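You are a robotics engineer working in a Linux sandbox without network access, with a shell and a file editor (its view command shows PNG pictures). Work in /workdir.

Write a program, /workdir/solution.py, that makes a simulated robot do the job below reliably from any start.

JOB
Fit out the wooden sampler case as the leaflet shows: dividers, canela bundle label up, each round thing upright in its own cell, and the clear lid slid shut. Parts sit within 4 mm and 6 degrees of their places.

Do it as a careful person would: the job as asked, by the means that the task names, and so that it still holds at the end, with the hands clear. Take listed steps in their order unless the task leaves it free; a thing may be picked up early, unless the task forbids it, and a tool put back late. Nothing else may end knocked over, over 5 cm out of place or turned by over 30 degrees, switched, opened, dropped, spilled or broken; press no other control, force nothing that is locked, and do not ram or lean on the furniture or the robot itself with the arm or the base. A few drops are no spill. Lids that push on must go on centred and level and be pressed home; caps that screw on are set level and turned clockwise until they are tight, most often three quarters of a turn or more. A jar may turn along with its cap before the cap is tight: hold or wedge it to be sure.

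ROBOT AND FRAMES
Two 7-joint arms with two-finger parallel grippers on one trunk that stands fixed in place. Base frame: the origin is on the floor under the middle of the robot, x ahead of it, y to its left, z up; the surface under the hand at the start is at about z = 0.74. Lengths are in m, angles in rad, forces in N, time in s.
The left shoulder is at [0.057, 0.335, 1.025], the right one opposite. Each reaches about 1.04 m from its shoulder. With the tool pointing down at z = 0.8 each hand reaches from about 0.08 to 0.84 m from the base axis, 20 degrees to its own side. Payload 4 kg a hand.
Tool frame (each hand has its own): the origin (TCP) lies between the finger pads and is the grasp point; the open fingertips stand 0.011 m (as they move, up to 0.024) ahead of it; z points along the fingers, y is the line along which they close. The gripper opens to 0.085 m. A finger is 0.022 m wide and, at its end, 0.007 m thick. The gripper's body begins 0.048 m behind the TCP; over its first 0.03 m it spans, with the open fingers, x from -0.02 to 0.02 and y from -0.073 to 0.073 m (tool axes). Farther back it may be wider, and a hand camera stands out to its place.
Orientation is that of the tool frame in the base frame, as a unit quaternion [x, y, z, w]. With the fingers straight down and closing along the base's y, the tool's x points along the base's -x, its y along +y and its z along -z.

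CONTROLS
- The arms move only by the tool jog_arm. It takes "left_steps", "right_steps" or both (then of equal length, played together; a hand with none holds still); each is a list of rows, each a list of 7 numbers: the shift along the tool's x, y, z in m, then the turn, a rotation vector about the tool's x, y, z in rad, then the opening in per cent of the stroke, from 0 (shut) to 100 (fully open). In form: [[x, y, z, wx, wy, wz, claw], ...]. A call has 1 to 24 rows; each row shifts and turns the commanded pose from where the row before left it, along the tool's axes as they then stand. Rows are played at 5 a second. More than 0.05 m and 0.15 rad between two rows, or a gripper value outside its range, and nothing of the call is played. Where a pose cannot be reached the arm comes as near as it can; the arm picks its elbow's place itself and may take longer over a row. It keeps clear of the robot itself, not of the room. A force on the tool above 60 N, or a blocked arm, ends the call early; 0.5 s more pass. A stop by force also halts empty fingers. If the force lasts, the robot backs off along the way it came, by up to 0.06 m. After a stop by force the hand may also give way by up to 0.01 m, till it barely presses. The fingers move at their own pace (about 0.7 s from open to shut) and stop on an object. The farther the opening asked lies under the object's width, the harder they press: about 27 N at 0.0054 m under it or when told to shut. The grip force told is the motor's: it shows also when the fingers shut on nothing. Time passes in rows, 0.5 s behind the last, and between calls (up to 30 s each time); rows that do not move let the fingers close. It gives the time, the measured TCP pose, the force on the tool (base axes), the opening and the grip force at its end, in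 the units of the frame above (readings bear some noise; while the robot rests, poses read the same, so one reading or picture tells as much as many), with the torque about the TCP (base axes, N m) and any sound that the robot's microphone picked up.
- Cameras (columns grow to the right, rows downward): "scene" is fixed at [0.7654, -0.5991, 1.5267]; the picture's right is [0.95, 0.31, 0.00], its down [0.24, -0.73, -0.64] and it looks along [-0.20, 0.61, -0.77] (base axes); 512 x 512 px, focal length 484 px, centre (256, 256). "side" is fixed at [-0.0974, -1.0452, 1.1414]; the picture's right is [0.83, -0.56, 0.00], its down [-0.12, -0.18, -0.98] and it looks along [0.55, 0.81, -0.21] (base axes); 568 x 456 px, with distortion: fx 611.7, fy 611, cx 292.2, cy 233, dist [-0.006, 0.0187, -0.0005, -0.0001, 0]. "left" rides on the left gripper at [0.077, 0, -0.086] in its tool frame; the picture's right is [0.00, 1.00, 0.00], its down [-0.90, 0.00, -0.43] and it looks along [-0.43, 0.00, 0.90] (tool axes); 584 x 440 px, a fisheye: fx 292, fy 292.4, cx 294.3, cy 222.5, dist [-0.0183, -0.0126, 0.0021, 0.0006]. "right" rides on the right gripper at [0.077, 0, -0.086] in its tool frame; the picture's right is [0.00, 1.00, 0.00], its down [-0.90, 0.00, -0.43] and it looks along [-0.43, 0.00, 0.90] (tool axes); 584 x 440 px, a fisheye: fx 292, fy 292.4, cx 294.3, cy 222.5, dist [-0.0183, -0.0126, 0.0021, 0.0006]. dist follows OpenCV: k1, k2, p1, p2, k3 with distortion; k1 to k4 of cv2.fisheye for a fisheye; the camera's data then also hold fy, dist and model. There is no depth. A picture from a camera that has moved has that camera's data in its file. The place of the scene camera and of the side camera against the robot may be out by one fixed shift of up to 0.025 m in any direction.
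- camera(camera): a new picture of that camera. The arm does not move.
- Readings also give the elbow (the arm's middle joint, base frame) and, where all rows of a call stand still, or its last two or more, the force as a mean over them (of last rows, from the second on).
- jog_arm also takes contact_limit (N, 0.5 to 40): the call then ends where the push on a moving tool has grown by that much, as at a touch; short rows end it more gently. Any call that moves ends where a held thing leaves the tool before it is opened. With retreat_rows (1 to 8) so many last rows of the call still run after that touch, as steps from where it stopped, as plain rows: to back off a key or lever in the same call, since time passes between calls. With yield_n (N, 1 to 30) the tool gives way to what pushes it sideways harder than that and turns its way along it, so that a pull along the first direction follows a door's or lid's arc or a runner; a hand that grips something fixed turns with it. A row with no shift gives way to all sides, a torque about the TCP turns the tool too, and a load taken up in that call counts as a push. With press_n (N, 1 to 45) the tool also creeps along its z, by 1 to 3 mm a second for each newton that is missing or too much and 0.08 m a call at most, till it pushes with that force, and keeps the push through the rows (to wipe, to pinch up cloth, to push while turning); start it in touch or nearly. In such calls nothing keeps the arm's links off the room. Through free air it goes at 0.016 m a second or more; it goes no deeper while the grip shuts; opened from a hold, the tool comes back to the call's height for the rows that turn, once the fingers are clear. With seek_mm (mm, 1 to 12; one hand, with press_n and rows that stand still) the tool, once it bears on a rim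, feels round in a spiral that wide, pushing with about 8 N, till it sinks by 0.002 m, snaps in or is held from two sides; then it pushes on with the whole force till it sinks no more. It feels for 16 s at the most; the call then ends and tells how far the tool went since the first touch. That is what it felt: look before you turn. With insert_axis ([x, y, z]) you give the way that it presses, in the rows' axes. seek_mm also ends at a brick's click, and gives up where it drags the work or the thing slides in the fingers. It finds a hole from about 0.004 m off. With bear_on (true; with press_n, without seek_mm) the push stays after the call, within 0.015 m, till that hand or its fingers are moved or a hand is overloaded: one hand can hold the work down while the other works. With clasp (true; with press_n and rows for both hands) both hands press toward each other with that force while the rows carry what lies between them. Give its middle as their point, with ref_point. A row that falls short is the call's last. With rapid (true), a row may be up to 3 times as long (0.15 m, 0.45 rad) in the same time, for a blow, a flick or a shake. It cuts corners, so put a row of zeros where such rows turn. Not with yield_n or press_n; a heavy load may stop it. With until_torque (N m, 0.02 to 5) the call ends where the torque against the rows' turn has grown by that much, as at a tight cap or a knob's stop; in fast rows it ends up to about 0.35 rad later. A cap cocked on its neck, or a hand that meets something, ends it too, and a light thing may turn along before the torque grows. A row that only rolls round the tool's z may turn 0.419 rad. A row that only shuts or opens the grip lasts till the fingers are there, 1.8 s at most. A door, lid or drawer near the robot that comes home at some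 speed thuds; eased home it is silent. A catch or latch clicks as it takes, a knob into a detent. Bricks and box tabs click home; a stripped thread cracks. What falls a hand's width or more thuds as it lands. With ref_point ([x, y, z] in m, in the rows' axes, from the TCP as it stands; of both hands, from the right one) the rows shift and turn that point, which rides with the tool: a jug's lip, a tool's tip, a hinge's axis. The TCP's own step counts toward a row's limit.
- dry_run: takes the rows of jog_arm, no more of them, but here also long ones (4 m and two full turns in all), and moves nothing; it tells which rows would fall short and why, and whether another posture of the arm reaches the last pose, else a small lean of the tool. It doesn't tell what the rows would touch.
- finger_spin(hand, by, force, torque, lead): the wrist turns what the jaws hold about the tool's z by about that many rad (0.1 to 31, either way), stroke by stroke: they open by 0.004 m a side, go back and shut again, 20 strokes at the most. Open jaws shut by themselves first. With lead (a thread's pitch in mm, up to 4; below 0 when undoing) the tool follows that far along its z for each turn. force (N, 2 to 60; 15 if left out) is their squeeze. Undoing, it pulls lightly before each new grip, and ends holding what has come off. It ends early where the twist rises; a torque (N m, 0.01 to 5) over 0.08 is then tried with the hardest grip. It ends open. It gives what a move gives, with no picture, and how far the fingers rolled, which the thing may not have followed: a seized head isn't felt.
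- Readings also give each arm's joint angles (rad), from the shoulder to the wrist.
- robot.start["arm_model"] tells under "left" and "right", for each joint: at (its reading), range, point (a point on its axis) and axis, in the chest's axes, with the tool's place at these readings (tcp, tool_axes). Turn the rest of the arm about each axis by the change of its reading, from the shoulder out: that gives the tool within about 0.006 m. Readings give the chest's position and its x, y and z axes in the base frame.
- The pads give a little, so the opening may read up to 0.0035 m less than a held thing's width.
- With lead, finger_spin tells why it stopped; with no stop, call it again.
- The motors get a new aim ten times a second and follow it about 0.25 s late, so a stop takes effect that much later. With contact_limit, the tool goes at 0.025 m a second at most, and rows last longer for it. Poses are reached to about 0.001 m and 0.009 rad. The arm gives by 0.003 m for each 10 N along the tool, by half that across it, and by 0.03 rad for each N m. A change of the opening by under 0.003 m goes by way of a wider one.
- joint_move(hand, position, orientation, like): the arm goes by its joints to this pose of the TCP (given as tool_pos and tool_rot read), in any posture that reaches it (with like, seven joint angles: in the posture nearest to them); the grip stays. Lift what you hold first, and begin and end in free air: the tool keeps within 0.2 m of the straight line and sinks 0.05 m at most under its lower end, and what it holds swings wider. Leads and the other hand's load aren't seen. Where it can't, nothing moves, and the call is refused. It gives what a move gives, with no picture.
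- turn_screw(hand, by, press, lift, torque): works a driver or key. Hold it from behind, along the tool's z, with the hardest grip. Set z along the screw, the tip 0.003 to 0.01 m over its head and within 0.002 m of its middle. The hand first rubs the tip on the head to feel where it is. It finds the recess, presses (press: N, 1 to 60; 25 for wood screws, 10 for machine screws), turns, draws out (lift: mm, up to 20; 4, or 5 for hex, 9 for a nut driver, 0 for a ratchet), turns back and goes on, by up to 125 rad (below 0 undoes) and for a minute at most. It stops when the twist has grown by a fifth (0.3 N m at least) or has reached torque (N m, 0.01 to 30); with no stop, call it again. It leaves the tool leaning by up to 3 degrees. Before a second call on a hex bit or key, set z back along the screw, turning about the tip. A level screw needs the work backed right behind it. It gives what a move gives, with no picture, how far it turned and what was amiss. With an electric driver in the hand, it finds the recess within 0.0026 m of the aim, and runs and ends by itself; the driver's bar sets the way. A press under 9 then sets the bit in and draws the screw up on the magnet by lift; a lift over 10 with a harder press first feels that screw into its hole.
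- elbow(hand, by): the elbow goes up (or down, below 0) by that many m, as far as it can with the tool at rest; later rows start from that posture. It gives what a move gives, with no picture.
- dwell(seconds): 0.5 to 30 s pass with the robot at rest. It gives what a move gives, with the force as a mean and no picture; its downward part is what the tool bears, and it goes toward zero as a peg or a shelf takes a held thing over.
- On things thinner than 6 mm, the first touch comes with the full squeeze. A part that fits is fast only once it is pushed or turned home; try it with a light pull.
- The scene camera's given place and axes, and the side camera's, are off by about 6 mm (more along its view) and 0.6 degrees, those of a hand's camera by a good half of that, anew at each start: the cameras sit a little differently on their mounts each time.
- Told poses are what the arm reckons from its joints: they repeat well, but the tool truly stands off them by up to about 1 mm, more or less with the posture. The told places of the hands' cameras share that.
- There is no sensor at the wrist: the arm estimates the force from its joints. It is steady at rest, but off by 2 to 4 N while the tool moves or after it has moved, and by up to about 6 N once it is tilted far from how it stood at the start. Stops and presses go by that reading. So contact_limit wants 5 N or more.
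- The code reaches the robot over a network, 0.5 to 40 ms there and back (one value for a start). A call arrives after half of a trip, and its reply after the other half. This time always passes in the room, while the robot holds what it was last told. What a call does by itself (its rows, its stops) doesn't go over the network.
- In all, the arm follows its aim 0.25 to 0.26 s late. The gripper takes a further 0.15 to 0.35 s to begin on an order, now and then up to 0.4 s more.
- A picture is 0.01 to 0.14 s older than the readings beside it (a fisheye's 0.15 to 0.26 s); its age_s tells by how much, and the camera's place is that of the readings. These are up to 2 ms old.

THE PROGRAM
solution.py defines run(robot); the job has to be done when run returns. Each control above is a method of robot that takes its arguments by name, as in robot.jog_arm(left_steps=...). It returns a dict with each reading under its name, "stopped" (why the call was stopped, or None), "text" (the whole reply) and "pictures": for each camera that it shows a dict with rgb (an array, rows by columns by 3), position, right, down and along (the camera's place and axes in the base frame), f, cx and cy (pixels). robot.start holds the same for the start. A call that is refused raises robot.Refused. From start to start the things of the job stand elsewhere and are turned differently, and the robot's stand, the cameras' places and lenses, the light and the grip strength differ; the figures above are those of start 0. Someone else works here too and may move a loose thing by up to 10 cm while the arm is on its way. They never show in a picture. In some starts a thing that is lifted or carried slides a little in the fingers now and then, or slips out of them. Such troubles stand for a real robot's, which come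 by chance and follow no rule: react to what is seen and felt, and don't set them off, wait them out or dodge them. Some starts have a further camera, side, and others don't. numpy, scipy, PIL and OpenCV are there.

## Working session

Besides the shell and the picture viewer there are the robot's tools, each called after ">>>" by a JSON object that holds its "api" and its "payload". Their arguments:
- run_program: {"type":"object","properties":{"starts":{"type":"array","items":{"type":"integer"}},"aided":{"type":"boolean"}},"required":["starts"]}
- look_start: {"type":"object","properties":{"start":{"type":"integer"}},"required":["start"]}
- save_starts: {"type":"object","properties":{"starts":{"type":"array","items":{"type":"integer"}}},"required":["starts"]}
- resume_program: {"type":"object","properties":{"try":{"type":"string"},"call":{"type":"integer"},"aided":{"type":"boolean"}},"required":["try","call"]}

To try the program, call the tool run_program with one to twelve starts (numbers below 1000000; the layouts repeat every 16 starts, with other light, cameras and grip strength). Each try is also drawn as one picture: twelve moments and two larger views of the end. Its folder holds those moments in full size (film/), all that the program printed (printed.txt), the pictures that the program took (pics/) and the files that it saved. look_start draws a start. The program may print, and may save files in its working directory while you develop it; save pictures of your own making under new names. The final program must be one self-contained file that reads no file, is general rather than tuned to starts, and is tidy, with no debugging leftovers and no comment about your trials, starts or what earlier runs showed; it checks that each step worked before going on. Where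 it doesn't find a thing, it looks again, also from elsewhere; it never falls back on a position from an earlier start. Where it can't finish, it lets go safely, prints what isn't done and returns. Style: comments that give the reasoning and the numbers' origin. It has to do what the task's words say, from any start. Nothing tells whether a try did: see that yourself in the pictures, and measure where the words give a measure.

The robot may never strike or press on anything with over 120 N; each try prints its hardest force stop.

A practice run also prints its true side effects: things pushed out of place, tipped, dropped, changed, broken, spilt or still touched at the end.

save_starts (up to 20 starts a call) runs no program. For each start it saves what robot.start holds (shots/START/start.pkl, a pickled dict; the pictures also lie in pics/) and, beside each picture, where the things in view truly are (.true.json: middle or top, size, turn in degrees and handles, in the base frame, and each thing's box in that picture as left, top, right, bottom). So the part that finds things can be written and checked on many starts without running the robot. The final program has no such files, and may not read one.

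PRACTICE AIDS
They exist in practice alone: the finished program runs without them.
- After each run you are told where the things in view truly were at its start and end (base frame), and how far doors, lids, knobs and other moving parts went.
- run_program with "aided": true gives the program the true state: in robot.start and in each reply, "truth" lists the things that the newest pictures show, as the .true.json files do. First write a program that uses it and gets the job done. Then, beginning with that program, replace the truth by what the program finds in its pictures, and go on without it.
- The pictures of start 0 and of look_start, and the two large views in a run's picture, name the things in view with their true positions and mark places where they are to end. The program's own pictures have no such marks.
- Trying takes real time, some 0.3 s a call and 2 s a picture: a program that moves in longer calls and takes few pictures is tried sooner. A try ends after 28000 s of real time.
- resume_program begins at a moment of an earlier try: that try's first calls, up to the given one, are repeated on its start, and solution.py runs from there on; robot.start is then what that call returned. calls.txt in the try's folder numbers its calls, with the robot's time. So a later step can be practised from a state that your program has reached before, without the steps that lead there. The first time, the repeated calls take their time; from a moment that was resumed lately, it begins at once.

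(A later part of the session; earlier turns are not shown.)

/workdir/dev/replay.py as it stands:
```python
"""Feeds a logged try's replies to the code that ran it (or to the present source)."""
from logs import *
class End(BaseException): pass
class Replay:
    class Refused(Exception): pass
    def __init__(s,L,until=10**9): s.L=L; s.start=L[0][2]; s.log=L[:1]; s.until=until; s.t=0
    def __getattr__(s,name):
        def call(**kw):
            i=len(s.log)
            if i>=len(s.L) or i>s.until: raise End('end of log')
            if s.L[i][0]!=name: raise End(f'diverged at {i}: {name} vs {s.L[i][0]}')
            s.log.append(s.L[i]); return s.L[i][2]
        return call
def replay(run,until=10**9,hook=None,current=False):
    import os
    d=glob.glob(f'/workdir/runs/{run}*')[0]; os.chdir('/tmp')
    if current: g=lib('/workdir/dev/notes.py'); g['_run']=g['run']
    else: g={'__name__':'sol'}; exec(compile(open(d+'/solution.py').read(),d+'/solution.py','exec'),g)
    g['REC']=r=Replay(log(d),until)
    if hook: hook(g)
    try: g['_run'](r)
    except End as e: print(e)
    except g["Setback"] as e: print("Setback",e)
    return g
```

```bash
cd /workdir && cat src/e_plan.py
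```

```text
# ---------------------------------------------------------------- choosing hand and grip

TILTS = np.array([0, 10, -10, 20, -20]) * DEG
SPARE = 16 * MM             # how much wider than a part the fingers come down over it


class Way:
    """One way to carry a part: the arm, the tool in the part's frame, the part's turn at the pick,
    the hand's lean there, and where the part is let go in the case's frame."""

    def __init__(self, cost, arm, grip, turn, lean, spot):
        self.cost, self.arm, self.grip, self.turn, self.lean, self.spot = cost, arm, grip, turn, lean, spot

    def pick(self, part):
        return leaning(part.pose @ self.turn @ self.grip, self.lean, part.hold.width)


def leaning(T, lean, opening):
    """The tool, leant sideways about its fingertips."""
    tips = pose((0, 0, fingertip(opening)))
    return T @ tips @ pose(turn=(lean, 0, 0)) @ inv(tips)


def off_table(T, opening):
    return min(apply(T, WRIST.skin)[:, 2].min() - 10 * MM, apply(T, fingers(opening).skin)[:, 2].min()) > TABLE


def burden(arm, T, opening, *skip):
    """What it costs to come down to a pose: the arm's strain and the lack of room for the hand."""
    strain = arm.strain(lifted(T, 0.06))
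    if (strain == np.inf or np.linalg.norm((T - arm.other.berth)[:2, 3]) < 0.27 or not off_table(T, opening)
            or arm.room.clearance(apply(T, WRIST.skin), *skip) < 10 * MM):
        return np.inf
    gap = arm.room.clearance(apply(T, fingers(opening).skin), *skip)
    return strain + 3 * MM / gap if gap > 0.3 * MM else np.inf


def best_pick(arm, part, grip):
    """(cost, turn, lean) of the easiest way to take a part with this grip."""
    # A light part rights itself between the pads, so a hand at its limit may lean a little.
    for leans in ([0], [-3 * DEG, 3 * DEG], [-6 * DEG, 6 * DEG]):
        options = [(burden(arm, leaning(part.pose @ turn @ grip, lean, part.hold.width), part.hold.width + SPARE, part)
                    + 20 * abs(lean), turn, lean) for turn in part.turns()[::1 if part.period else 2] for lean in leans]
        best = min(options, key=lambda option: option[0])
        if best[0] < np.inf:
            break
    return best


def best_spot(arm, part, grip):
    """(cost, pose in the case's frame) of the easiest way to set a part in with this grip."""
    case, opening = arm.room.case.pose, part.hold.width + 2 * MM
    options = []
    # In a corner cell the outer finger needs the pot a little toward the middle of the case.
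    inward = -unit(np.sign(part.place[:3, 3] - (0, 8.5 * MM, 0)) * (1, 1, 0))
    for shift, turn in itertools.product([0] if part.period else [0, 1 * MM, 2 * MM], part.turns()):
        spot = pose(shift * inward) @ part.hold.release @ part.place @ turn
        cost = burden(arm, case @ spot @ grip, opening, part) + shift / MM
        if part is arm.room.lid:
            spot = pose((0, -LID_TRAVEL, 0)) @ spot
            cost = max(cost, burden(arm, case @ spot @ grip, opening, part))
            if arm.room.clearance(apply(case @ spot, part.shape.skin), arm.room.case, *arm.room.parts) < 5 * MM:
                cost = np.inf
        options.append((cost, spot))
    return min(options, key=lambda option: option[0])


def choose(room, part, placing=True):
    """The easiest way to take a part and, if `placing`, to bring it to its place; or None."""
    best = None
    for tilt, arm in itertools.product(TILTS, room.arms):
        if best and best.cost < 6 * abs(tilt):
            break
        for grip in part.grips(tilt):
            pick, turn, lean = best_pick(arm, part, grip)
            if pick < np.inf:
                place, spot = best_spot(arm, part, grip) if placing else (0, None)
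                cost = pick + place + 6 * abs(tilt)
                if cost < (best.cost if best else np.inf):
                    best = Way(cost, arm, grip, turn, lean, spot)
    return best


def best_touch(room, part, point, shift):
    """(arm, tool pose) for the shut fingertips to bear on a point of a part, and to go on by a shift."""
    options = []
    for arm, azimuth, tilt in itertools.product(room.arms, yaw_of(room.case.pose) + np.radians(range(0, 360, 15)), TILTS):
        T = hand_pose(point + 11 * MM * abs(np.sin(tilt)) * UP, azimuth, tilt) @ pose((0, 0, -fingertip(0)))
        cost = max(burden(arm, pose(s) @ T, 0, part) for s in (0 * shift, shift))
        options.append((cost + 6 * abs(tilt) + np.linalg.norm(arm.lack(T) * (1, 1, 1, 0.1, 0.1, 0.1)), arm, T))
    cost, arm, T = min(options, key=lambda option: option[0])
    if cost == np.inf:
        raise Setback(f'no hand can get at the {part.name}', lost=part)
    return arm, T


# ---------------------------------------------------------------- moving the case

COMFORT = 7.5               # a way that costs more than this is worth moving the case for
FOOTPRINT = Shape([box(-102, 102, -84, 84, 0, 56)], step=12)


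def between(start, end, count=8):
    """Poses of the case on the way from start to end: first it is shifted, then turned on the spot."""
    turn = wrap(yaw_of(end) - yaw_of(start))
    shifted = [flat(*(start[:2, 3] + u * (end - start)[:2, 3]), yaw_of(start)) for u in np.linspace(0, 1, count)[1:]]
    return shifted + [flat(*end[:2, 3], yaw_of(start) + u * turn) for u in np.linspace(0, 1, 2 * count)[1:]]


def swept(path, points):
    """The least distance between the points and the case as it goes along a path."""
    return FOOTPRINT.distance(np.concatenate([apply(inv(T), points) for T in path])).min()


def in_the_way(room, path):
    """The things that the case would come closer to than 12 mm, unless they are that close already."""
    things = [t for t in room.things if t.pose is not None and t not in (room.case, room.walls, *room.inside(room.case))]
    skins = [apply(t.pose, t.shape.skin[t.shape.skin[:, 2] < RIM]) for t in things]
    return [t for t, skin in zip(things, skins)
            if swept(path, skin) < min(12 * MM, swept([room.case.pose], skin) - 3 * MM) or swept(path[-1:], skin) < 8 * MM]


def on_mat(room, points, margin):
    return np.all(points[:, :2] > room.area[[0, 2]] + margin) and np.all(points[:, :2] < room.area[[1, 3]] - margin)


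def better_site(room, part, cost):
    """A pose to which the case can be dragged and where the part goes in with more ease, or None."""
    start, poses = room.case.pose, [t.pose for t in room.things]
    picks = [(6 * abs(tilt) + best_pick(arm, part, grip)[0], arm, grip)
             for tilt in TILTS for arm in room.arms for grip in part.grips(tilt)]
    picks = [pick for pick in sorted(picks, key=lambda pick: pick[0])[:5] if pick[0] < cost]
    # Both arms work best about 0.55 m ahead, between the shoulders.
    spots = [start[:2, 3] + (x, y) for x in np.arange(-10, 6) * 0.02 for y in np.arange(-5, 6) * 0.025]
    spots.sort(key=lambda p: 0.4 * np.linalg.norm(p - start[:2, 3]) + max(0.05, np.linalg.norm(p - (0.55, 0.02))))
    best, limit = None, cost - 1.5
    for turn in sorted(np.arange(-150, 181, 30) * DEG, key=abs) if picks else ():
        # Round things in the way can be set aside; try the best site for each number of them.
        sites = {}
        for site in (flat(*spot, yaw_of(start) + turn) for spot in spots):
            if on_mat(room, apply(site, FOOTPRINT.skin), 5 * MM):
                blocking = in_the_way(room, between(start, site))
                if set(blocking) <= set(room.pots):
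                    sites.setdefault(len(blocking), (site, blocking))
                    if not blocking:
                        break
        for site, blocking in sites.values():
            for pot in blocking:
                pot.pose = None
            room.put(room.case, site)
            cost = min(pick + best_spot(arm, part, grip)[0] for pick, arm, grip in picks) + len(blocking) + abs(turn)
            for thing, T in zip(room.things, poses):
                thing.pose = T
            if cost < limit:
                best, limit = site, cost
        if best is not None and limit < picks[0][0] + 6:
            break
    return best


def best_drag(room, end):
    """(arm, tool in the case's frame) for dragging the case to a pose by its rim, or None."""
    case, options = room.case, []
    # Midway along a side wall or the back wall; 12 mm down, the tips stay above all that is inside.
    holds = [(97.5, 0, 90), (97.5, 0, -90), (-97.5, 0, 90), (-97.5, 0, -90), (0, 79.5, 0), (0, 79.5, 180)]
    for arm, (x, y, azimuth), tilt in itertools.product(room.arms, holds, TILTS[:3]):
        grip = hand_pose((x * MM, y * MM, 44 * MM + 11 * MM * abs(np.sin(tilt))), azimuth * DEG, tilt)
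        grip = grip @ pose((0, 0, -fingertip(9 * MM)))
        cost = max(burden(arm, T @ grip, 9 * MM + SPARE, case, *room.inside(case))
                   for T in [case.pose, *between(case.pose, end, 4)])
        options.append((cost + 6 * abs(tilt), arm, grip))
    cost, arm, grip = min(options, key=lambda option: option[0])
    return (arm, grip) if cost < np.inf else None


# ---------------------------------------------------------------- fallen parts
# A part that can't be taken by its usual hold is pinched wherever there is room and stood up on the
# mat. A pot is turned by a quarter at a time by tilting the hand; a long part changes hands for that.

STANDOFF = 0.2              # from here a hand goes straight to a part that the other one holds


def frame(closing, approach, tips, width):
    """The tool pose with these directions whose fingertips meet a thing of this width at a point."""
    T = np.eye(4)
    T[:3] = np.c_[np.cross(closing, approach), closing, approach, tips - fingertip(width) * approach]
    return T


def resting(part, up):
    """The part's pose on a level surface at the origin, with a direction of its own pointing up."""
    axis = np.cross(up, UP)
    T = pose(turn=(unit(axis) if axis.any() else np.array([1, 0, 0])) * np.arccos(np.clip(up[2], -1, 1)))
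    T[:3, 3] = -np.r_[apply(T, part.shape.middle)[:2], apply(T, part.shape.skin)[:, 2].min()]
    return T


def best_rest(part, grip, width):
    """(quarter turns from upright, resting pose) nearest to upright that a hand with this grip can give."""
    side = -grip[:3, 2] * (not part.period, 1, 0)
    for quarters, up in enumerate((UP, unit(side), -UP)):
        rest = resting(part, up)
        tool = lifted(rest @ grip, TABLE)
        if up.any() and tool[2, 2] < -np.cos(62 * DEG) and off_table(lifted(tool, 1 * MM), width):
            return quarters, rest
    return None


def free_spot(arm, path=()):
    """The nearest pose on the mat for what the arm holds, clear of all else and of the case's path."""
    room, part, grip = arm.room, arm.load, inv(arm.grasp)
    quarters, rest = best_rest(part, grip, arm.width) or (0, resting(part, UP))
    now = yaw_of(part.pose @ inv(rest))
    spots = sorted(itertools.product(np.arange(*room.area[:2], 0.025), np.arange(*room.area[2:], 0.025), np.arange(-5, 7) * 30 * DEG),
                   key=lambda spot: np.linalg.norm(spot[:2] - part.centre[:2]) + 0.1 * abs(spot[2]))
    for spot in (flat(x, y, now + turn) @ rest for x, y, turn in spots):
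        skin, tools = apply(spot, part.shape.skin), [spot @ grip]
        if quarters and part.period:
            # Whether it can change hands next depends on the camera's side, so both must be open.
            tools.append(tools[0] @ pose(turn=np.pi * UP))
        elif quarters == 1:
            # It will be stood up next, by a hand that leans over its top end.
            tools.append(hand_pose(apply(spot, part.shape.middle), np.arctan2(spot[1, 2], spot[0, 2]), -45 * DEG) @ pose((0, 0, -0.02)))
        if (on_mat(room, skin, 30 * MM) and all(arm.strain(lifted(T, 0.06)) < 1 for T in tools)
                and room.clearance(skin, part) > 28 * MM and swept([room.case.pose, *path], skin) > 40 * MM
                and all(burden(arm, lifted(T, 2 * MM), arm.width + SPARE, part) < 1.5 and arm.posture(T) is not None for T in tools)):
            return spot
    raise Setback(f'no free place for the {part.name}')


def pinches(part):
    """(drawback, tool in the part's frame, width) for each way to pinch a part as it lies."""
    body, up = part.body, part.pose[2, :3]
    size = np.ptp(body.skin, axis=0)
    sides = [(np.array([-np.sin(a), np.cos(a), 0]), part.hold.width) for a in np.radians(range(0, 360, 180 if part.period else 15))]
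    ends = [] if part.period > np.pi else [(UP, size[2]), (-UP, size[2])]
    shifts = [x for x in np.array([25, -25, 0, 50, -50, 75, -75]) * MM if abs(x) < size[0] / 2 - 8 * MM]
    for (closing, width), shift in itertools.product(sides + ends, shifts):
        if abs(closing @ up) > 0.8:
            continue
        down, middle = unit(closing * (closing @ up) - up), body.middle + (shift, 0, 0)
        top = body.depth(middle, -down)
        # Across a round side, the pads hold down to 7 mm above its widest line.
        least = top - 7 * MM if not part.period and not closing[2] and abs(down[2]) < 0.7 else 0
        for depth, tilt in itertools.product(np.array([23, 18, 13, 9, 6, 3.5]) * MM, np.radians([0, 15, -15, 30, -30, 45, -45, 57, -57])):
            grip = frame(closing, pose(turn=closing * tilt)[:3, :3] @ down, middle + (depth - top) * down, width)
            rest = least < depth < 2 * top and best_rest(part, grip, width)
            if rest:
                yield 6 * rest[0] + 15 * MM / (depth - least) + 2 * abs(tilt) + 2 * abs(closing @ up) + 20 * abs(abs(shift) - 25 * MM), grip, width


def can_pass(arm, grip):
    """With both cameras away from the robot, the part's top must not face away from the other hand."""
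    return grip[2, 1] * np.sign(arm.shoulder[1]) > -0.5


def best_pinch(room, part, failed):
    """(arm, tool in the part's frame, width, lean, spare) of the best pinch for which there is room, or None."""
    best, limit = None, np.inf
    for drawback, grip, width in sorted(pinches(part), key=lambda pinch: pinch[0]):
        if drawback > limit:
            break
        for lean, spare in itertools.product(np.radians([0, 12, -12]), np.array([16, 8, 4]) * MM):
            T, extra = leaning(part.pose @ grip, lean, width), drawback + 10 * abs(lean) + 12 * MM / spare
            if extra > limit or not off_table(T, width + spare) or any(
                    np.all(np.abs(twist_of(inv(T) @ other)) < np.repeat([8 * MM, 20 * DEG], 3)) for other in failed):
                continue
            way_in = np.concatenate([apply(T @ pose((0, 0, -back)), fingers(width + spare).skin) for back in (0, 0.02, 0.04)])
            if room.clearance(way_in) > 0.3 * MM:
                for arm in room.arms:
                    cost = extra + burden(arm, T, width + spare, part) + 6 * bool(part.period and not can_pass(arm, grip))
                    if cost < limit and arm.posture(T) is not None:
                        best, limit = (arm, grip, width, lean, spare), cost
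    return best


def best_meeting(giver):
    """(the part's pose, the taker's tool in its frame, width) for handing a long part over, or None."""
    room, part, taker, grip = giver.room, giver.load, giver.other, inv(giver.grasp)
    size = np.ptp(part.body.skin, axis=0)
    # The taker comes at right angles, and 50 mm farther along, since the hands are 40 mm thick.
    across, approach = np.round(unit(grip[:3, 2] * (0, 1, 1))), -np.round(grip[:3, 1]) * np.sign(giver.shoulder[1])
    held = apply(grip, (0, 0, fingertip(giver.width)))[0]
    extent, width = np.abs(approach) @ size, np.abs(across) @ size
    tips = part.body.middle + (held - np.copysign(50 * MM, held), 0, 0) + approach * (min(part.hold.depth, extent) - extent / 2)
    take = frame(across * np.sign(np.cross(across, approach) @ grip[:3, 0]), approach, tips, width)
    options = []
    for lean, x, y, yaw in itertools.product(np.radians([45, 30, 60]), (0.12, 0.2), (-0.1, 0, 0.1), np.radians([0, -30, 30])):
        rest = resting(part, -np.cos(lean) * across - np.sin(lean) * approach)
        T = flat(room.area[0] + x, y, yaw - yaw_of(rest @ grip), TABLE + 0.085) @ rest
        options.append((giver.strain(T @ grip) + taker.strain(T @ take) + abs(lean - np.pi / 4) + abs(yaw), T))
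    for cost, T in sorted(options, key=lambda option: option[0]):
        tools = [(arm, T @ tool @ pose((0, 0, -back))) for back in (0, STANDOFF) for arm, tool in ((giver, grip), (taker, take))]
        if cost < np.inf and all(room.clearance(apply(tool, WRIST.skin), part) > 20 * MM for _, tool in tools):
            postures = [arm.posture(tool) for arm, tool in tools]
            if all(joints is not None for joints in postures):
                forearms = [arm.links(joints)[:6] for (arm, _), joints in zip(tools, postures)]
                if np.linalg.norm(np.r_[forearms[0], forearms[2]][:, None] - np.r_[forearms[1], forearms[3]], axis=2).min() > 0.25:
                    return T, take, width
    return None


def best_shift(room, part):
    """The level shift, with nothing in its way, that gives the hand most room around a part."""
    skin = apply(part.pose, part.body.skin)
    # What matters is the distance to things that stand higher than the part's upper third.
    crown, now = skin * (1, 1, 0) + (skin[:, 2].max() - 2 * MM) * UP, min(room.clearance(skin + 2 * MM * UP, part), 0)
    shifts = [length * MM * np.array([np.cos(a), np.sin(a), 0]) for length in (5, 10, 16, 25) for a in np.radians(range(0, 360, 30))]
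    shifts = [s for s in shifts if all(room.clearance(skin + 2 * MM * UP + u * s, part) > now - 1 * MM for u in (0.5, 1))]
    return max(shifts, key=lambda s: room.clearance(crown + s, part), default=np.zeros(3))
```

```bash
cd /workdir && sed -n 1,330p src/f_job.py
```

```text
# ---------------------------------------------------------------- the job

class Job:
    def __init__(self, robot):
        self.robot, self.room = robot, Room()
        self.right, self.left = self.room.arms = [Arm(robot, side, self.room) for side in ('right', 'left')]
        self.busy = self.right      # the arm that is at work
        self.surveys = 0
        self.failed_pinches = []

    # ------------------------------------------------------------ looking

    def park(self, arm):
        if np.linalg.norm(arm.lack(arm.berth)[:3]) > 0.02:
            arm.travel(arm.berth)

    def engage(self, arm):
        self.park(arm.other)
        self.busy = arm
        return arm

    def survey(self):
        """Pictures of the whole table from 0.3 m above it, each time from other places."""
        back, aside = ((0, 0), (0.08, -0.06), (0.04, 0.05))[self.surveys % 3]
        self.surveys += 1
        views = []
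        for arm, x, y, azimuth in ((self.right, 0.56, -0.2, 90), (self.left, 0.56, 0.28, -90),
                                   (self.left, 0.55, 0.28, 0), (self.right, 0.58, -0.05, 0)):
            # At first both hands may stay out, each on its own side.
            if len(views) == 3 or arm.other.tool[1, 3] * np.sign(y) > -0.14:
                self.engage(arm)
            arm.travel(hand_pose((x - back, y + aside, 1.05), azimuth * DEG), claw=STROKE)
            arm.straighten()
            arm.run([], rest=2)
            views.append(arm.look())
        return views

    def vantage(self, target, offsets, arms=None):
        """A picture of a point from one of the offsets, or as near to one as a camera can come."""
        arms = [arm for arm in self.room.arms if arm.load] or arms or self.room.arms
        options = []
        for arm, offset, (back, up), azimuth, tilt in itertools.product(
                arms, offsets, ((0, 0), (0.05, 0.02), (0.1, 0.05), (0.2, 0.05)), np.radians(range(0, 360, 30)), np.radians([0, 20])):
            eye = target + offset + up * UP + back * unit(np.r_[(0.5, 0) - target[:2], 0])
            T = hand_pose(eye, azimuth, tilt) @ pose(-CAMERA[:3, 3])
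            astray = np.arccos(unit(target - eye) @ (T @ CAMERA)[:3, 2])
            options.append((3 * astray ** 2 + 20 * back + 2 * tilt + 0.5 * np.linalg.norm(arm.lack(T)[:3]) + arm.strain(T), arm, T))
        for cost, arm, T in sorted(options, key=lambda option: option[0]):
            if cost < np.inf and burden(arm, T, STROKE, arm.load) < 1.5 and arm.posture(T) is not None:
                self.engage(arm).travel(T, claw=None if arm.load else STROKE)
                return arm.look()
        raise Setback('no camera can get there')

    def seek(self, thing, views):
        """The pose of a thing that stands on the table; if the views don't show it, others are taken."""
        for _ in range(3):
            T = self.room.find(thing, views)
            if T is not None:
                return T
            views = [self.vantage(thing.centre, [(0, 0, 0.3)])] if self.right.load or self.left.load else self.survey()
        raise Setback(f'the {thing.name} is nowhere to be seen')

    def take_stock(self):
        room = self.room
        views = [arm.look() for arm in room.arms] + self.survey()
        room.map_table(views)
        group = [views, self.seek(room.case, views)]
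        calibrate([group], room.arms)
        room.case.pose = group[1]
        room.map_table(views)
        room.leaflet.pose = room.find_leaflet(views)
        room.put(room.holder, self.seek(room.holder, views))
        for part in (*room.pots, room.bundle, room.lid):
            T = room.find(part, views)
            part.pose, part.lost = (room.case.pose, True) if T is None else (T, False)
        room.lid.pose = room.face_lid(views, room.lid.pose, None)
        self.study_case(group)

    def study_case(self, group):
        """Close pictures by both hands: they tell the case's front from its back and calibrate the cameras."""
        room, case, ways = self.room, self.room.case, []
        for arm in room.arms:
            views = [self.vantage(case.centre, [(0, 0, 0.19) + side * case.pose[:3, 1] for side in (-0.06, 0.06)], [arm])]
            self.watch(case, views[0])
            ways.append([(views, *room.refit(case, views, case.pose @ pose(turn=a * UP), case.slack(8 * MM, 3 * DEG)))
                         for a in (0, np.pi)])
        print('case', np.round([[f[2] for f in w] for w in ways], 2).tolist())
        groups = [[views, T] for views, T, _ in max(zip(*ways), key=lambda fits: sum(f[2] for f in fits))]
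        group[1] = nearest(group[1], groups[0][1], np.pi)
        print('misfit %.3f' % calibrate([group, *groups], room.arms))
        case.pose = groups[-1][1]

    def watch(self, thing, view):
        """Note where a thing stands now. Returns how far that is from where it was thought to be."""
        room = self.room
        # Against the case's wood, a part's edges are fainter than against the mat. The holder, when
        # it stands one slot off, still agrees to 0.6.
        least = 0.45 if thing in room.inside(room.case) else 0.72 if thing is room.holder else 0.6
        T, agree = room.follow(thing, [view])
        note('watch', thing, T, agree)
        if agree < least:
            T = room.find(thing, [view], sure=True) if thing.face and least > 0.5 else None
            if T is None:
                raise Setback(f'the {thing.name} is not where it was', lost=thing)
        moved = np.linalg.norm(apply(T, thing.shape.skin) - apply(thing.pose, thing.shape.skin), axis=1).max()
        room.put(thing, T)
        return moved

    def check_load(self, arm, view):
        """Measure whether the load has slid along the pads. Returns how far."""
        part = arm.load
        if arm.opening < arm.width - 4 * MM:
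            raise Setback(f'the {part.name} sits badly in the fingers')
        seen = part.pose @ arm.bias
        still = fit([view], part.look, seen, freedoms(x=0.3 * MM, z=0.3 * MM), part.colour)[1]
        T, agree = fit([view], part.look, seen, freedoms(x=4 * MM, z=11 * MM), part.colour)
        T = T @ inv(arm.bias)
        note('load%.2f' % still, part, T, agree)
        slid = np.linalg.norm(T[:3, 3] - part.pose[:3, 3])
        # The camera sees a divider edge-on, which tells too little; that one is checked by touch.
        if slid < 2.5 * MM or agree < still + 0.1 or part in self.room.dividers:
            return 0.0
        part.pose, arm.grasp = T, inv(arm.tool) @ T
        return slid

    def locate(self, part):
        """Find a part that has fallen or was moved, whichever way it lies."""
        room = self.room
        views = [self.vantage(part.centre * (1, 1, 0) + TABLE * UP, [(0, 0, 0.28)])]
        for thing in (room.case, room.holder):
            if np.linalg.norm((thing.centre - part.centre)[:2]) < 0.15:
                self.watch(thing, views[0])
        last = part.pose
        if part.upright and last[2, 3] < TABLE + 9 * MM:
            T, agree = room.follow(part, views)
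            note('still', part, T, agree)
            if agree > 0.7:
                part.pose, part.lost = T, False
                return
        for reach in (0.22, 2.0):
            views = views if reach < 1 else self.survey()
            T = room.trace(part, views, reach)
            if T is not None:
                part.pose = T
                T = self.examine(part, views[:reach < 1])
            if T is not None:
                part.pose, part.lost = room.face_lid(views, T, yaw_of(last)) if part is room.lid else T, False
                note('located', part, part.pose, 0)
                return
        part.pose = last
        raise Setback(f'the {part.name} is nowhere to be seen')

    def examine(self, part, views):
        """The pose of a part that was glimpsed, from slanting views of a pot's ends or a long part's sides."""
        room, seen = self.room, []
        for _ in range(3):
            axis = np.cross(part.pose[:3, 0], UP) if part.period else part.pose[:3, 2] * (1, 1, 0)
            axis = unit(axis) if np.linalg.norm(axis) > 0.5 else np.array([0., 1., 0.])
            if any(abs(axis @ other) > 0.75 for other in seen):
                break
            seen.append(axis)
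            views = views + [self.vantage(part.centre, [side * axis + 0.16 * UP]) for side in (0.12, -0.12)]
            T = room.trace(part, views, part.body.radius + 0.03)
            if T is None:
                return None
            part.pose = T
        part.pose = room.rested(part, room.right_way_up(part, views, part.pose))
        return room.follow(part, views, 4 * MM, 2 * DEG)[0] if part.upright else part.pose

    def verify(self, part, view):
        """Measure where a part stands in the case; if it seems out of place, a look from straight above decides."""
        for again in (False, True):
            view = self.vantage(part.centre, [(0, 0, 0.17)]) if again else view
            self.watch(self.room.case, view)
            self.watch(part, view)
            if self.room.in_place(part):
                return
        part.fitted = False
        raise Setback(f'the {part.name} is not in its place')

    def review(self):
        """Look once more at all that is in the case."""
        case = self.room.case
        view = self.vantage(case.centre, [(0, 0, 0.2) + side * case.pose[:3, 1] for side in (-0.05, 0.05)])
        for part in self.room.parts[:-1]:
            self.verify(part, view)

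    # ------------------------------------------------------------ taking and setting down

    def seize(self, arm, part, grip, width):
        arm.grip(0)
        if not max(width - 4 * MM, EMPTY) < arm.opening < width + 2 * MM:
            raise Setback(f'the {part.name} is not in the fingers', lost=part)
        # The pads centre the part and square it; along them it stays where it stood.
        arm.load, arm.width, arm.grasp = part, width, inv(grip)
        arm.grasp[[0, 2], 3] = (inv(arm.tool) @ part.pose)[[0, 2], 3]
        part.pose = arm.tool @ arm.grasp

    def take(self, part, placing=True):
        """Take hold of a part that stands upright. Returns the way that was chosen."""
        room, hold = self.room, part.hold
        for _ in range(4):
            way = choose(room, part, placing)
            if way is None:
                raise Setback(f'no hand can reach the {part.name}')
            arm = self.engage(way.arm)
            arm.travel(lifted(way.pick(part), hold.depth + 25 * MM), claw=hold.width + SPARE)
            view = arm.look()
            # One divider looks like the next, so it is the holder that tells which is which.
            if part in room.inside(room.holder) and self.watch(room.holder, view) > 10 * MM:
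                continue
            if self.watch(part, view) < 10 * MM:
                break
        else:
            raise Setback(f'the {part.name} does not hold still', lost=part)
        goal = way.pick(part)
        arm.settle(lifted(goal, hold.depth + 4 * MM))
        if arm.descend(goal) > 2 * MM:
            raise Setback(f'the fingers met something above the {part.name}', lost=part)
        self.seize(arm, part, way.grip, hold.width)
        return way

    def fetch(self, part, placing=True):
        """Take a part and lift it; a picture notes how it sits in the fingers, for later comparison."""
        way = self.take(part, placing)
        arm = way.arm
        seen, agree = fit([arm.look()], part.look, part.pose, freedoms(x=2 * MM, z=2 * MM), part.colour)
        note('bias', part, seen, agree)
        arm.bias = inv(part.pose) @ seen
        arm.rise(20 * MM)
        return way

    def over(self, arm, spot, foot):
        """The tool pose that holds the load over a spot in the case's frame, its foot so high over the table."""
        return lifted(self.room.case.pose @ spot, foot - spot[2, 3]) @ inv(arm.grasp)

    def steady(self, arm):
        """Whether a picture finds the case and the load where they were thought to be."""
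        view = arm.look()
        return self.watch(self.room.case, view) + self.check_load(arm, view) < 3 * MM

    def carry(self, arm, spot):
        """Bring the load over a spot, 19 mm above the case's rim."""
        for _ in range(4):
            arm.travel(self.over(arm, spot, 75 * MM))
            if self.steady(arm):
                break
        goal = self.over(arm, spot, spot[2, 3])
        if arm.strain(goal) == np.inf or self.room.clearance(apply(goal, WRIST.skin), arm.load) < 5 * MM:
            raise Setback('the case is no longer within easy reach')
        arm.settle(self.over(arm, spot, 75 * MM))

    def sink(self, arm, spot, foot):
        if arm.descend(self.over(arm, spot, foot)) > 2 * MM:
            raise Setback(f'the {arm.load.name} met something on its way into the case')

    def hover(self, arm, spot, foot):
        """Lower the load to just above where it goes in, and aim anew from close by."""
        self.sink(arm, spot, foot)
        for _ in range(3):
            arm.settle(self.over(arm, spot, foot))
            if self.steady(arm):
                return arm.settle(self.over(arm, spot, foot))
            if np.linalg.norm(arm.lack(self.over(arm, spot, foot))[:2]) > 8 * MM:
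                break
        raise Setback(f'the case or the {arm.load.name} does not hold still')

    def let_go(self, arm, T, spare=2.5 * MM):
        part, arm.load = arm.load, None
        part.pose = T
        arm.grip(arm.width + spare)

    def withdraw(self, arm):
        arm.move(arm.above(arm.aim, 0.065), rest=2, pace=0.3)

    def put_down(self, arm, path=()):
        """Set the load on a free place of the mat, as near to upright as the grip allows."""
        part, spot = arm.load, free_spot(arm, path)
        arm.travel(lifted(spot, 25 * MM) @ inv(arm.grasp))
        arm.settle(lifted(spot, 25 * MM) @ inv(arm.grasp))
        arm.descend(lifted(spot, -10 * MM) @ inv(arm.grasp), limit=6, pace=0.05)
        self.let_go(arm, spot, SPARE)
        part.lost = not part.upright
        arm.move(arm.aim @ pose((0, 0, -40 * MM)), pace=0.3)
        self.withdraw(arm)

    def rub(self, arm, down, radius):
        """Circle the hand, pressed down by so much, so that what it bears on finds its notch."""
        base = arm.aim
        ring = [pose((r * np.cos(a), r * np.sin(a), -down)) @ base
                for a, r in zip(np.arange(20) * np.pi / 4, np.minimum(np.linspace(0.5, 1.5, 20), 1) * radius)]
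        arm.run([*ring, lifted(base, -down), base])

    def bed(self, arm, goal):
        """Press down to the goal, rubbing where it sticks. Returns whether the tool got there."""
        for radius in (1.5 * MM, 2.5 * MM, None):
            # The arm gives 0.3 mm a newton, so 3 mm beyond the goal make a firm touch.
            arm.descend(lifted(goal, -3 * MM), limit=8, pace=0.07)
            high = -arm.lack(goal)[2]
            note('bed', self.room.case, self.room.case.pose, high / MM)
            if high < 2.5 * MM or not radius:
                return high < 2.5 * MM
            self.rub(arm, 2 * MM, radius)

    def reach_over(self, part, point, shift=np.zeros(3)):
        """Bring the shut fingertips 30 mm over a point on a part. Returns the arm and its pose at the touch."""
        arm, T = best_touch(self.room, part, point, shift)
        self.engage(arm).travel(lifted(T, 30 * MM), claw=0)
        arm.settle(lifted(T, 30 * MM))
        return arm, T

    def tamp(self, part):
        """Press a divider home with the shut fingertips, which also tells how high it stands."""
        # The plain one is pressed with the tips 7.5 mm to the front, so that the fingers clear the bundle.
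        aside = -7.5 * MM * self.room.case.pose[:3, 1] * (part is self.room.dividers[0])
        arm, goal = self.reach_over(part, part.pose[:3, 3] + part.height * UP + aside)
        if not self.bed(arm, goal):
            part.pose = lifted(part.pose, -arm.lack(goal)[2] + 1 * MM)
            raise Setback(f'the {part.name} does not go down', lost=part)

    def seat(self, way):
        """Push a divider down into its notches and let it go."""
        arm, part = way.arm, way.arm.load
        home = self.bed(arm, self.over(arm, way.spot, FLOOR))
        self.let_go(arm, self.room.case.pose @ way.spot)
        if not home:
            self.withdraw(arm)
            self.tamp(part)
```

```bash
cd /workdir && sed -n 331,640p src/f_job.py
```

```text
    # ------------------------------------------------------------ the steps of the leaflet

    def set_bundle(self, way):
        """The fingers need room behind the bundle, so it is set down short and pushed to the back."""
        arm, spot, case, bundle = way.arm, way.spot, self.room.case, self.room.bundle
        self.set_pot(way)
        self.withdraw(arm)

        def tool(y, azimuth):
            # The open fingers' edges, 11 mm from the TCP, bear on its face, 14.5 mm from its middle.
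            return case.pose @ hand_pose((0, y - 25.5 * MM, 12 * MM + fingertip(STROKE)), azimuth)

        start, end = spot[1, 3] - 7 * MM, bundle.place[1, 3]
        azimuth = min((np.pi / 2, -np.pi / 2), key=lambda azimuth: burden(arm, tool(end, azimuth), STROKE, bundle))
        arm.travel(lifted(tool(start, azimuth), 0.055), claw=STROKE)
        if self.watch(case, arm.look()) > 10 * MM:
            raise Setback('the case has been moved')
        arm.settle(lifted(tool(start, azimuth), 0.055))
        if arm.descend(tool(start, azimuth)) > 2 * MM:
            raise Setback('the fingers met something in front of the bundle', lost=bundle)
        arm.move(arm.onward(arm.lack(tool(end, azimuth))), pace=0.05, rest=1)
        arm.move(tool(end - 5 * MM, azimuth))
        bundle.pose = case.pose @ nearest(bundle.place, spot, np.pi)

    def set_long(self, way):
        """It is only 1 mm shorter than the case is wide, so it goes in askew and centres itself as it is squared."""
        arm, spot, part = way.arm, way.spot, way.arm.load
        askew = min((spot @ pose(turn=a * DEG * UP) for a in (15, -15)),
                    key=lambda T: burden(arm, self.over(arm, T, 43 * MM), arm.width, part))
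        self.carry(arm, askew)
        self.sink(arm, askew, 43 * MM)        # 3 mm above the bundle, 3 mm below the groove
        arm.move(arm.onward(arm.lack(self.over(arm, spot, 43 * MM)) * (0, 0, 0, 0, 0, 1)), pace=0.25)
        self.hover(arm, spot, 31 * MM)
        if spot[2, 3] < RIB_TOP:
            return self.seat(way)
        # There is no room for a finger between it and the bundle: it slides down between the pads.
        self.let_go(arm, lifted(self.room.case.pose @ spot, FLOOR - spot[2, 3]))
        self.rub(arm, 0, 2.5 * MM)
        self.withdraw(arm)
        self.tamp(part)

    def set_short(self, way):
        """It has 1 mm of play between the front wall and the plain divider, so it goes down along the wall."""
        clear = pose((0, 4 * MM, 0)) @ way.spot
        self.carry(way.arm, clear)
        self.hover(way.arm, clear, 34 * MM)
        way.arm.settle(self.over(way.arm, pose((0, -1 * MM, 0)) @ way.spot, 34 * MM), pace=0.05)
        self.seat(way)

    def set_pot(self, way):
        arm, spot = way.arm, way.spot
        self.carry(arm, spot)
        self.hover(arm, spot, 33 * MM)
        # A part that has slid down in the fingers meets the floor early, which does no harm.
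        if arm.descend(self.over(arm, spot, spot[2, 3])) > 12 * MM:
            raise Setback(f'the {arm.load.name} met something on its way down')
        self.let_go(arm, lifted(self.room.case.pose @ spot, FLOOR - spot[2, 3]))

    def set_lid(self, way):
        """The plate has 3 mm of play between the cheeks: one edge goes in first, and guides the other."""
        arm, spot = way.arm, way.spot

        def tool(side, outward, roll, height):
            edge = pose((side * 96 * MM, 0, 0))
            T = spot @ pose((side * outward, 0, height)) @ edge @ pose(turn=(0, side * roll, 0)) @ inv(edge)
            return self.over(arm, T, T[2, 3])

        # Near its shut place the camera has the whole case in view.
        self.carry(arm, pose((0, 0.8 * LID_TRAVEL, 0)) @ spot)
        side = min((1, -1), key=lambda side: arm.strain(tool(side, 0, 4 * DEG, 0.06)))
        arm.move(tool(side, -3 * MM, 4 * DEG, 18 * MM), rest=2, pace=0.5)
        self.check_load(arm, arm.look())
        arm.settle(tool(side, -3 * MM, 4 * DEG, 18 * MM))
        if arm.descend(tool(side, -3 * MM, 4 * DEG, 1.5 * MM)) > 2 * MM:
            raise Setback('the lid met something above the ledge')
        arm.settle(tool(side, 2.5 * MM, 4 * DEG, 1.5 * MM), pace=0.1)
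        arm.move(arm.onward(arm.lack(tool(side, 2.5 * MM, 0, 1.5 * MM))), rest=1, pace=0.1)
        self.check_load(arm, arm.look())
        self.slide_lid(arm)

    def slide_lid(self, arm):
        """Slide the lid home from wherever it lies on the ledge."""
        room, case, lid = self.room, self.room.case, self.room.lid

        def gap():
            return room.misplacement(lid)[1]

        # Held by its grooves alone it would bind, so it is carried until over half of it is in.
        while gap() > 60 * MM:
            arm.settle(self.over(arm, pose((0, -gap(), 0)) @ lid.place, LEDGE), pace=0.1)
            short, view = arm.press(case.pose[:3, 1] * 30 * MM), arm.look()
            note('pushed', lid, lid.pose, short / MM)
            self.check_load(arm, view)
            if short + self.watch(case, view) > 10 * MM:
                arm.move(pose(case.pose[:3, 1] * (gap() - LID_TRAVEL - 5 * MM)) @ arm.aim, pace=0.15)
                raise Setback('the lid has jammed')
        # One pad pushes it the rest of the way; once it is shut, the case slides along.
        self.let_go(arm, lid.pose, 3 * MM)
        arm.press(case.pose[:3, 1] * (gap() + 4 * MM))
        lid.pose = case.pose @ lid.place
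        arm.move(pose(case.pose[:3, 1] * -1.5 * MM) @ arm.aim)

    # ------------------------------------------------------------ moving the case

    def drag_case(self, end):
        """One pull by the rim; the case stays on the table, so nothing in it can fall."""
        room, case = self.room, self.room.case
        plan = best_drag(room, end)
        if plan is None:
            raise Setback('no hand can move the case')
        arm, grip = plan
        self.engage(arm).travel(lifted(case.pose @ grip, 45 * MM), claw=9 * MM + SPARE)
        arm.straighten()
        arm.run([], rest=2)
        if self.watch(case, arm.look()) > 15 * MM:
            raise Setback('the case has been moved')
        arm.settle(lifted(case.pose @ grip, 16 * MM))
        if arm.descend(case.pose @ grip) > 2 * MM:
            raise Setback('the fingers met something above the rim of the case', lost=case)
        arm.grip(0)
        held = inv(case.pose) @ arm.aim
        stop = arm.play([T @ held for T in glide(case.pose, end, pace=0.2)], rest=1)
        note('dragged', case, end, arm.opening / MM)
        end = arm.tool @ inv(held) if stop else end
        room.put(case, flat(*end[:2, 3], yaw_of(end)))
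        arm.grip(9 * MM + SPARE)
        arm.rise(45 * MM, rest=2)
        self.watch(case, arm.look())

    def move_case(self, site):
        """Shift the case to the site, then turn it there, a quarter turn at most for each grip."""
        case = self.room.case
        path = between(case.pose, site)
        for pot in in_the_way(self.room, path):
            self.put_down(self.fetch(pot, placing=False).arm, path)
        for _ in range(8):
            turn = wrap(yaw_of(site) - yaw_of(case.pose))
            if np.linalg.norm(site[:2, 3] - case.pose[:2, 3]) > 12 * MM:
                self.drag_case(flat(*site[:2, 3], yaw_of(case.pose)))
            elif abs(turn) > 6 * DEG:
                self.drag_case(flat(*site[:2, 3], yaw_of(case.pose) + turn / np.ceil(abs(turn) / (95 * DEG))))
            else:
                return

    # ------------------------------------------------------------ mishaps

    def rake(self, part, shift):
        """Shift a part by pressing the shut fingertips on its top."""
        top = part.centre + part.body.depth(part.body.middle, part.pose[2, :3]) * UP
        arm, T = self.reach_over(part, top, shift)
        part.lost = True
        arm.descend(lifted(T, -6 * MM), limit=5, pace=0.05)
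        arm.move(pose(shift) @ arm.aim, rest=1, pace=0.05)
        part.pose = pose(shift) @ part.pose
        self.withdraw(arm)

    def hand_over(self, giver):
        """Pass a long part to the other hand, which turns it by a quarter. Returns the arm that holds it."""
        part, taker = giver.load, giver.other
        meeting = best_meeting(giver) if can_pass(giver, inv(giver.grasp)) else None
        if meeting is None:
            return giver
        T, grip, width = meeting
        giver.travel(T @ inv(giver.grasp))
        goal = part.pose @ grip
        taker.travel(goal @ pose((0, 0, -STANDOFF)), claw=width + 2 * SPARE)
        try:
            taker.settle(goal @ pose((0, 0, -40 * MM)))
            giver.run([], rest=1)
            if taker.press(taker.lack(goal)[:3]) > 3 * MM:
                raise Setback(f'the hands met over the {part.name}')
            self.seize(taker, part, grip, width)
            self.let_go(giver, part.pose, SPARE)
        finally:
            free = giver if taker.load else taker
            free.move(free.aim @ pose((0, 0, -STANDOFF)), claw=free.opening + SPARE * (free is taker), pace=0.5)
        return self.engage(taker)

    def rescue(self, part):
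        """Pinch a part as it lies and set it on the mat, nearer to upright; or else make room for that."""
        pinch = best_pinch(self.room, part, self.failed_pinches)
        if pinch is None:
            return self.rake(part, best_shift(self.room, part))
        arm, grip, width, lean, spare = pinch
        goal = leaning(part.pose @ grip, lean, width)
        print('  pinch', arm.side, 'w%.0f lean %.0f spare %.0f' % (width / MM, lean / DEG, spare / MM), np.round(grip[:3, 2], 2), np.round(apply(grip, (0, 0, fingertip(width))) / MM))
        self.failed_pinches.append(goal)
        self.engage(arm).travel(goal @ pose((0, 0, -45 * MM)), claw=width + spare)
        arm.settle(goal @ pose((0, 0, -45 * MM)))
        # A board that lies flat is so low that the tips must feel for what it lies on.
        beyond = 3 * MM * (apply(goal, (0, 0, fingertip(width)))[2] < apply(part.pose, part.body.skin)[:, 2].min() + 2 * MM)
        if arm.press(arm.lack(goal)[:3] + beyond * goal[:3, 2], limit=6, pace=0.07) > beyond + 3 * MM:
            raise Setback(f'the fingers met something at the {part.name}', lost=part)
        self.seize(arm, part, grip, width)
        arm.rise(25 * MM, rest=1)
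        self.failed_pinches.pop()
        if part.period and best_rest(part, grip, width)[0]:
            arm = self.hand_over(arm)
        self.put_down(arm)

    def recover(self):
        """Free the hands, and find all that is lost."""
        room = self.room
        for arm in room.arms:
            if not arm.load and arm.claw < arm.opening - EMPTY:
                arm.grip(arm.opening + 5 * MM)
            if not np.allclose(arm.above(arm.aim, 0.06), arm.aim):
                self.withdraw(arm)
        for thing in (room.case, room.holder):
            if thing.lost:
                room.put(thing, self.seek(thing, [self.vantage(thing.centre, [(0, 0, 0.28)])]))
                thing.lost = False
        for arm in room.arms:
            if arm.load:
                self.put_down(arm)
        for part in room.parts:
            if part.lost:
                self.locate(part)

    # ------------------------------------------------------------ the whole

    def install(self, part):
        """Take an upright part to its place, and look where it has come to stand."""
        room = self.room
        if part is room.lid and room.in_grooves():
            self.slide_lid(self.take(part).arm)
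        else:
            if part is room.lid:
                self.review()
            way = choose(room, part)
            if way is None or way.cost > COMFORT:
                site = better_site(room, part, way.cost if way else np.inf)
                print(part.name, way and round(way.cost, 1), 'site', site is not None and np.round([*site[:2, 3], yaw_of(site) / DEG], 2))
                if site is not None:
                    self.move_case(site)
            step = (self.set_bundle if part is room.bundle else self.set_lid if part is room.lid else
                    self.set_pot if part in room.pots else self.set_long if part in room.dividers[:2] else self.set_short)
            step(self.fetch(part))
        self.withdraw(self.busy)
        self.verify(part, self.busy.look())

    def advance(self, part):
        """Whatever brings a part nearer to its place, from how it lies now."""
        room, off = self.room, self.room.misplacement(part)
        if room.in_place(part):
            part.fitted = True
        elif part in (room.bundle, *room.pots) and part.upright and room.in_place(part, 18 * MM) and abs(off[2]) < 2 * MM:
            self.rake(part, part.pose[:3, :3] @ off[:3])
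        elif part is room.lid and room.in_grooves() or part.upright and choose(room, part, placing=False):
            self.install(part)
        else:
            self.rescue(part)

    def attempt(self, action, *arguments):
        """Returns whether the action went through."""
        try:
            action(*arguments)
        except (Setback, self.robot.Refused) as trouble:
            print(f'Setback: {trouble}.', len(REC.log))
            return False
        return True

    def work(self):
        if not any(self.attempt(self.take_stock) for _ in range(3)):
            return
        # A part takes two rounds if all goes well, and up to about eight after a bad fall.
        rounds = dict.fromkeys(self.room.parts, 16)
        while True:
            part = next((part for part in self.room.parts if not part.fitted), None)
            if part is None or not rounds[part]:
                return
            rounds[part] -= 1
            if self.attempt(self.recover):
                self.attempt(self.advance, part)

    def leave(self, arm):
        """Set down what the hand still holds, and take it out of the way."""
        if arm.load and not self.attempt(self.put_down, arm) and arm.load:
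            arm.press(-0.3 * UP)
            self.let_go(arm, arm.load.pose, SPARE)
        elif arm.claw < arm.opening - EMPTY:
            arm.grip(arm.opening + 5 * MM)
        self.withdraw(arm)
        self.park(arm)


def note(what, thing, T, value):
    pass


def run(robot):
    job = Job(robot)
    job.work()
    for arm in sorted(job.room.arms, key=lambda arm: not arm.load):
        job.attempt(job.leave, arm)
    undone = [part.name for part in job.room.parts if not part.fitted]
    print('Not in place: ' + ', '.join(undone) + '.' if undone else 'The case is fitted out and shut.')
```

```bash
cd /workdir && ls; ls dev; cat dev/db.py dev/notes.py dev/ed.py dev/calls.py dev/show.py; ls -d tries/* 2>/dev/null | tail -20
```

```text
dev
pics
runs
shots
solution.py
src
start0
a.py
b.py
base0.py
base1.py
base2.py
build.py
calls.py
db.py
drops.pkl
drops.py
ed.py
fake.py
fit1.py
geo.py
kin.py
logs.py
m_drop.py
m_lid.py
m_steps.py
m_survey.py
mont.py
mounts.pkl
notes.py
plan.py
rec.py
replay.py
rooms.pkl
rooms.py
runs
show.py
t_bundle.py
t_cal.py
t_cal2.py
t_cal3.py
t_colour.py
t_colour2.py
t_find.py
t_holder.py
t_holder2.py
t_leaflet.py
t_trace.py
"""Views of logged tries with the mounts that those tries found, and rooms filled from the truth."""
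from replay import *
import os,io,contextlib
F='/workdir/dev/mounts.pkl'
MOUNTS=pickle.load(open(F,'rb')) if os.path.exists(F) else {}
def mounts(run):
    if run not in MOUNTS:
        keep=[]
        def hook(g):
            init=g['Job'].__init__
            def f(s,r): init(s,r); keep.append(s)
            g['Job'].__init__=f
            def stop(*a,**k): raise End('')
            g['Job'].fetch=stop; g['Job'].move_case=stop
        with contextlib.redirect_stdout(io.StringIO()): replay(run,hook=hook)
        MOUNTS[run]={a.side:a.mount.copy() for a in keep[0].room.arms},keep[0].room.area
        pickle.dump(MOUNTS,open(F,'wb'))
    return MOUNTS[run]
def cviews(run):
    m,area=mounts(run); V=views(log(run),False)
    for v in V: v.mount=m[v.side]; v.area=area
    return V
def tpose(t,thing):
    T=flat(0,0,(t['yaw']+90*('bundle' in t['name']))*DEG,0); T[:3,3]=t['centre']-T[:3,:3]@thing.shape.middle; return T
RUNS=[os.path.basename(d) for d in sorted(glob.glob('/workdir/runs/0*')) if int(os.path.basename(d)[:3])>=15 and os.path.exists(d+'/log.pkl')]
if __name__=='__main__':
    for r in RUNS: print(r,np.round(mounts(r)[0]['left']*1e3,1))
NAMES={'case':'wooden sampler case','canela bundle':'canela bar bundle','copal tin':'copal resin tin','mirra tin':'mirra resin tin','rosa tin':'rosa resin tin','champa tub':'champa cone tub','pino tub':'pino cone tub','clay burner':'clay cone burner','lid':'clear sliding lid','left short divider':'short divider','right short divider':'short divider'}
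NOTES=[]
_init=Job.__init__
def _keep(s,robot):
    global JOB
    JOB=s; _init(s,robot)
Job.__init__=_keep
def jot(line):
    NOTES.append(line); open('notes.txt','a').write(line+'\n')
def truth_now():
    tr=[x for x in REC.log if x[2].get('truth')]
    return tr[-1][2]['truth'] if tr else []
def note(what,thing,T,value):
    d=twist_of(inv(thing.pose)@T)*[1e3,1e3,1e3,1/DEG,1/DEG,1/DEG]
    line='%3d %-8s %-12s %.3f d[%s]'%(len(REC.log)-1,what,thing.name[:12],value,' '.join('%5.1f'%x for x in d))
    ts=[t for t in truth_now() if t['name']==NAMES.get(thing.name,thing.name)]
    if ts and what not in('bed','pushed'):
        c=apply(T,thing.shape.middle); t=min(ts,key=lambda t:np.linalg.norm(t['centre']-c))
        e=(c-t['centre'])@T[:3,:3]*1e3; line+=' err[%5.1f %5.1f %5.1f] yaw %4.0f tilt %s/%.0f'%(*e,wrap(yaw_of(T)/DEG-t['yaw'],90),t['tilt'],np.arccos(np.clip(T[2,2],-1,1))/DEG)
    jot(line)
    if what=='located': print(' ',line[:26],line[line.find('err'):] if ts else 'tilt %.0f'%(np.arccos(np.clip(T[2,2],-1,1))/DEG))
_sb=Setback.__init__
def _sbi(s,m,lost=None): jot('%3d SETBACK %s'%(len(REC.log)-1,m)); _sb(s,m,lost)
Setback.__init__=_sbi
_advance=Job.advance
def advance(s,part):
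    _advance(s,part)
    if not part.fitted: return
    tr=truth_now()
    cs=[t for t in tr if t['name']==NAMES['case']]; ts=[t for t in tr if t['name']==NAMES.get(part.name,part.name)]
    if cs and ts:
        C=s.room.case.pose.copy(); C[:2,3]=cs[0]['centre'][:2]; want=apply(part.place,part.shape.middle)
        e,t=min(((apply(inv(C),t['centre'])-want,t) for t in ts),key=lambda x:np.linalg.norm(x[0]))
        line='    == %-12s off %s tilt %s t %.0f'%(part.name[:12],np.round(e*1e3,1),t['tilt'],REC.t)
        jot(line)
        if np.abs(e).max()>.003 or t['tilt']>3: print(line)
Job.advance=advance
def sub(p,old,new,n=1):
    p='/workdir/src/'+p; s=open(p).read(); assert s.count(old)>=1,(p,old); open(p,'w').write(s.replace(old,new) if n==0 else s.replace(old,new,n))
def between(p,a,b,new):
    p='/workdir/src/'+p; s=open(p).read(); i=s.index(a); j=s.index(b,i) if b else len(s); open(p,'w').write(s[:i]+new+s[j:])
"""calls.py RUN from to : readings of the moving arm"""
from logs import *
L=log(sys.argv[1]); a,b=map(int,sys.argv[2:4]); h='left'; name=sys.argv[4] if len(sys.argv)>4 else None
for i in range(a,min(b+1,len(L))):
    n,kw,r=L[i]
    if n=='jog_arm': h='left' if 'left_steps' in kw else 'right'
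    if n=='camera':
        print(i,'camera',kw['camera'],[(t['centre'],t['yaw'],t['tilt']) for t in r.get('truth') or [] if name and name in t['name']]); continue
    T=pose(r[h+'_tool_pos'],Rot.from_quat(r[h+'_tool_rot']).as_rotvec()); rows=np.array(kw.get(h+'_steps',[[0]*7]))
    print(i,n[:3],h[0],len(rows),'t%.1f'%r['t'],np.round((T[:3,3]-(0,0,TABLE))*1e3,1),'az%.2f'%(azimuth_of(T)/DEG),np.round(T[:2,2]/DEG,2),'F',np.round(r[h+'_ft_force'],1),'w%.1f'%(r[h+'_opening']*1e3),'cmd',np.round(rows[:,:3].sum(0)*1e3,1),r['stopped'] or '', r['text'][r['text'].find('sound'):][:60] if 'sound' in r['text'] else '')
"""show.py RUN call call ... : the hand pictures of these calls"""
from logs import *
L=log(sys.argv[1]); V={v.n:v for v in views(L,False)}; ims=[]
for n in map(int,sys.argv[2:]):
    v=V[min(V,key=lambda k:abs(k-n))]; im=bgr(v); cv2.putText(im,str(v.n),(4,20),0,.7,(0,255,255),2); ims.append(im)
tile(ims,min(3,len(ims)) if len(ims)!=4 else 2)
```

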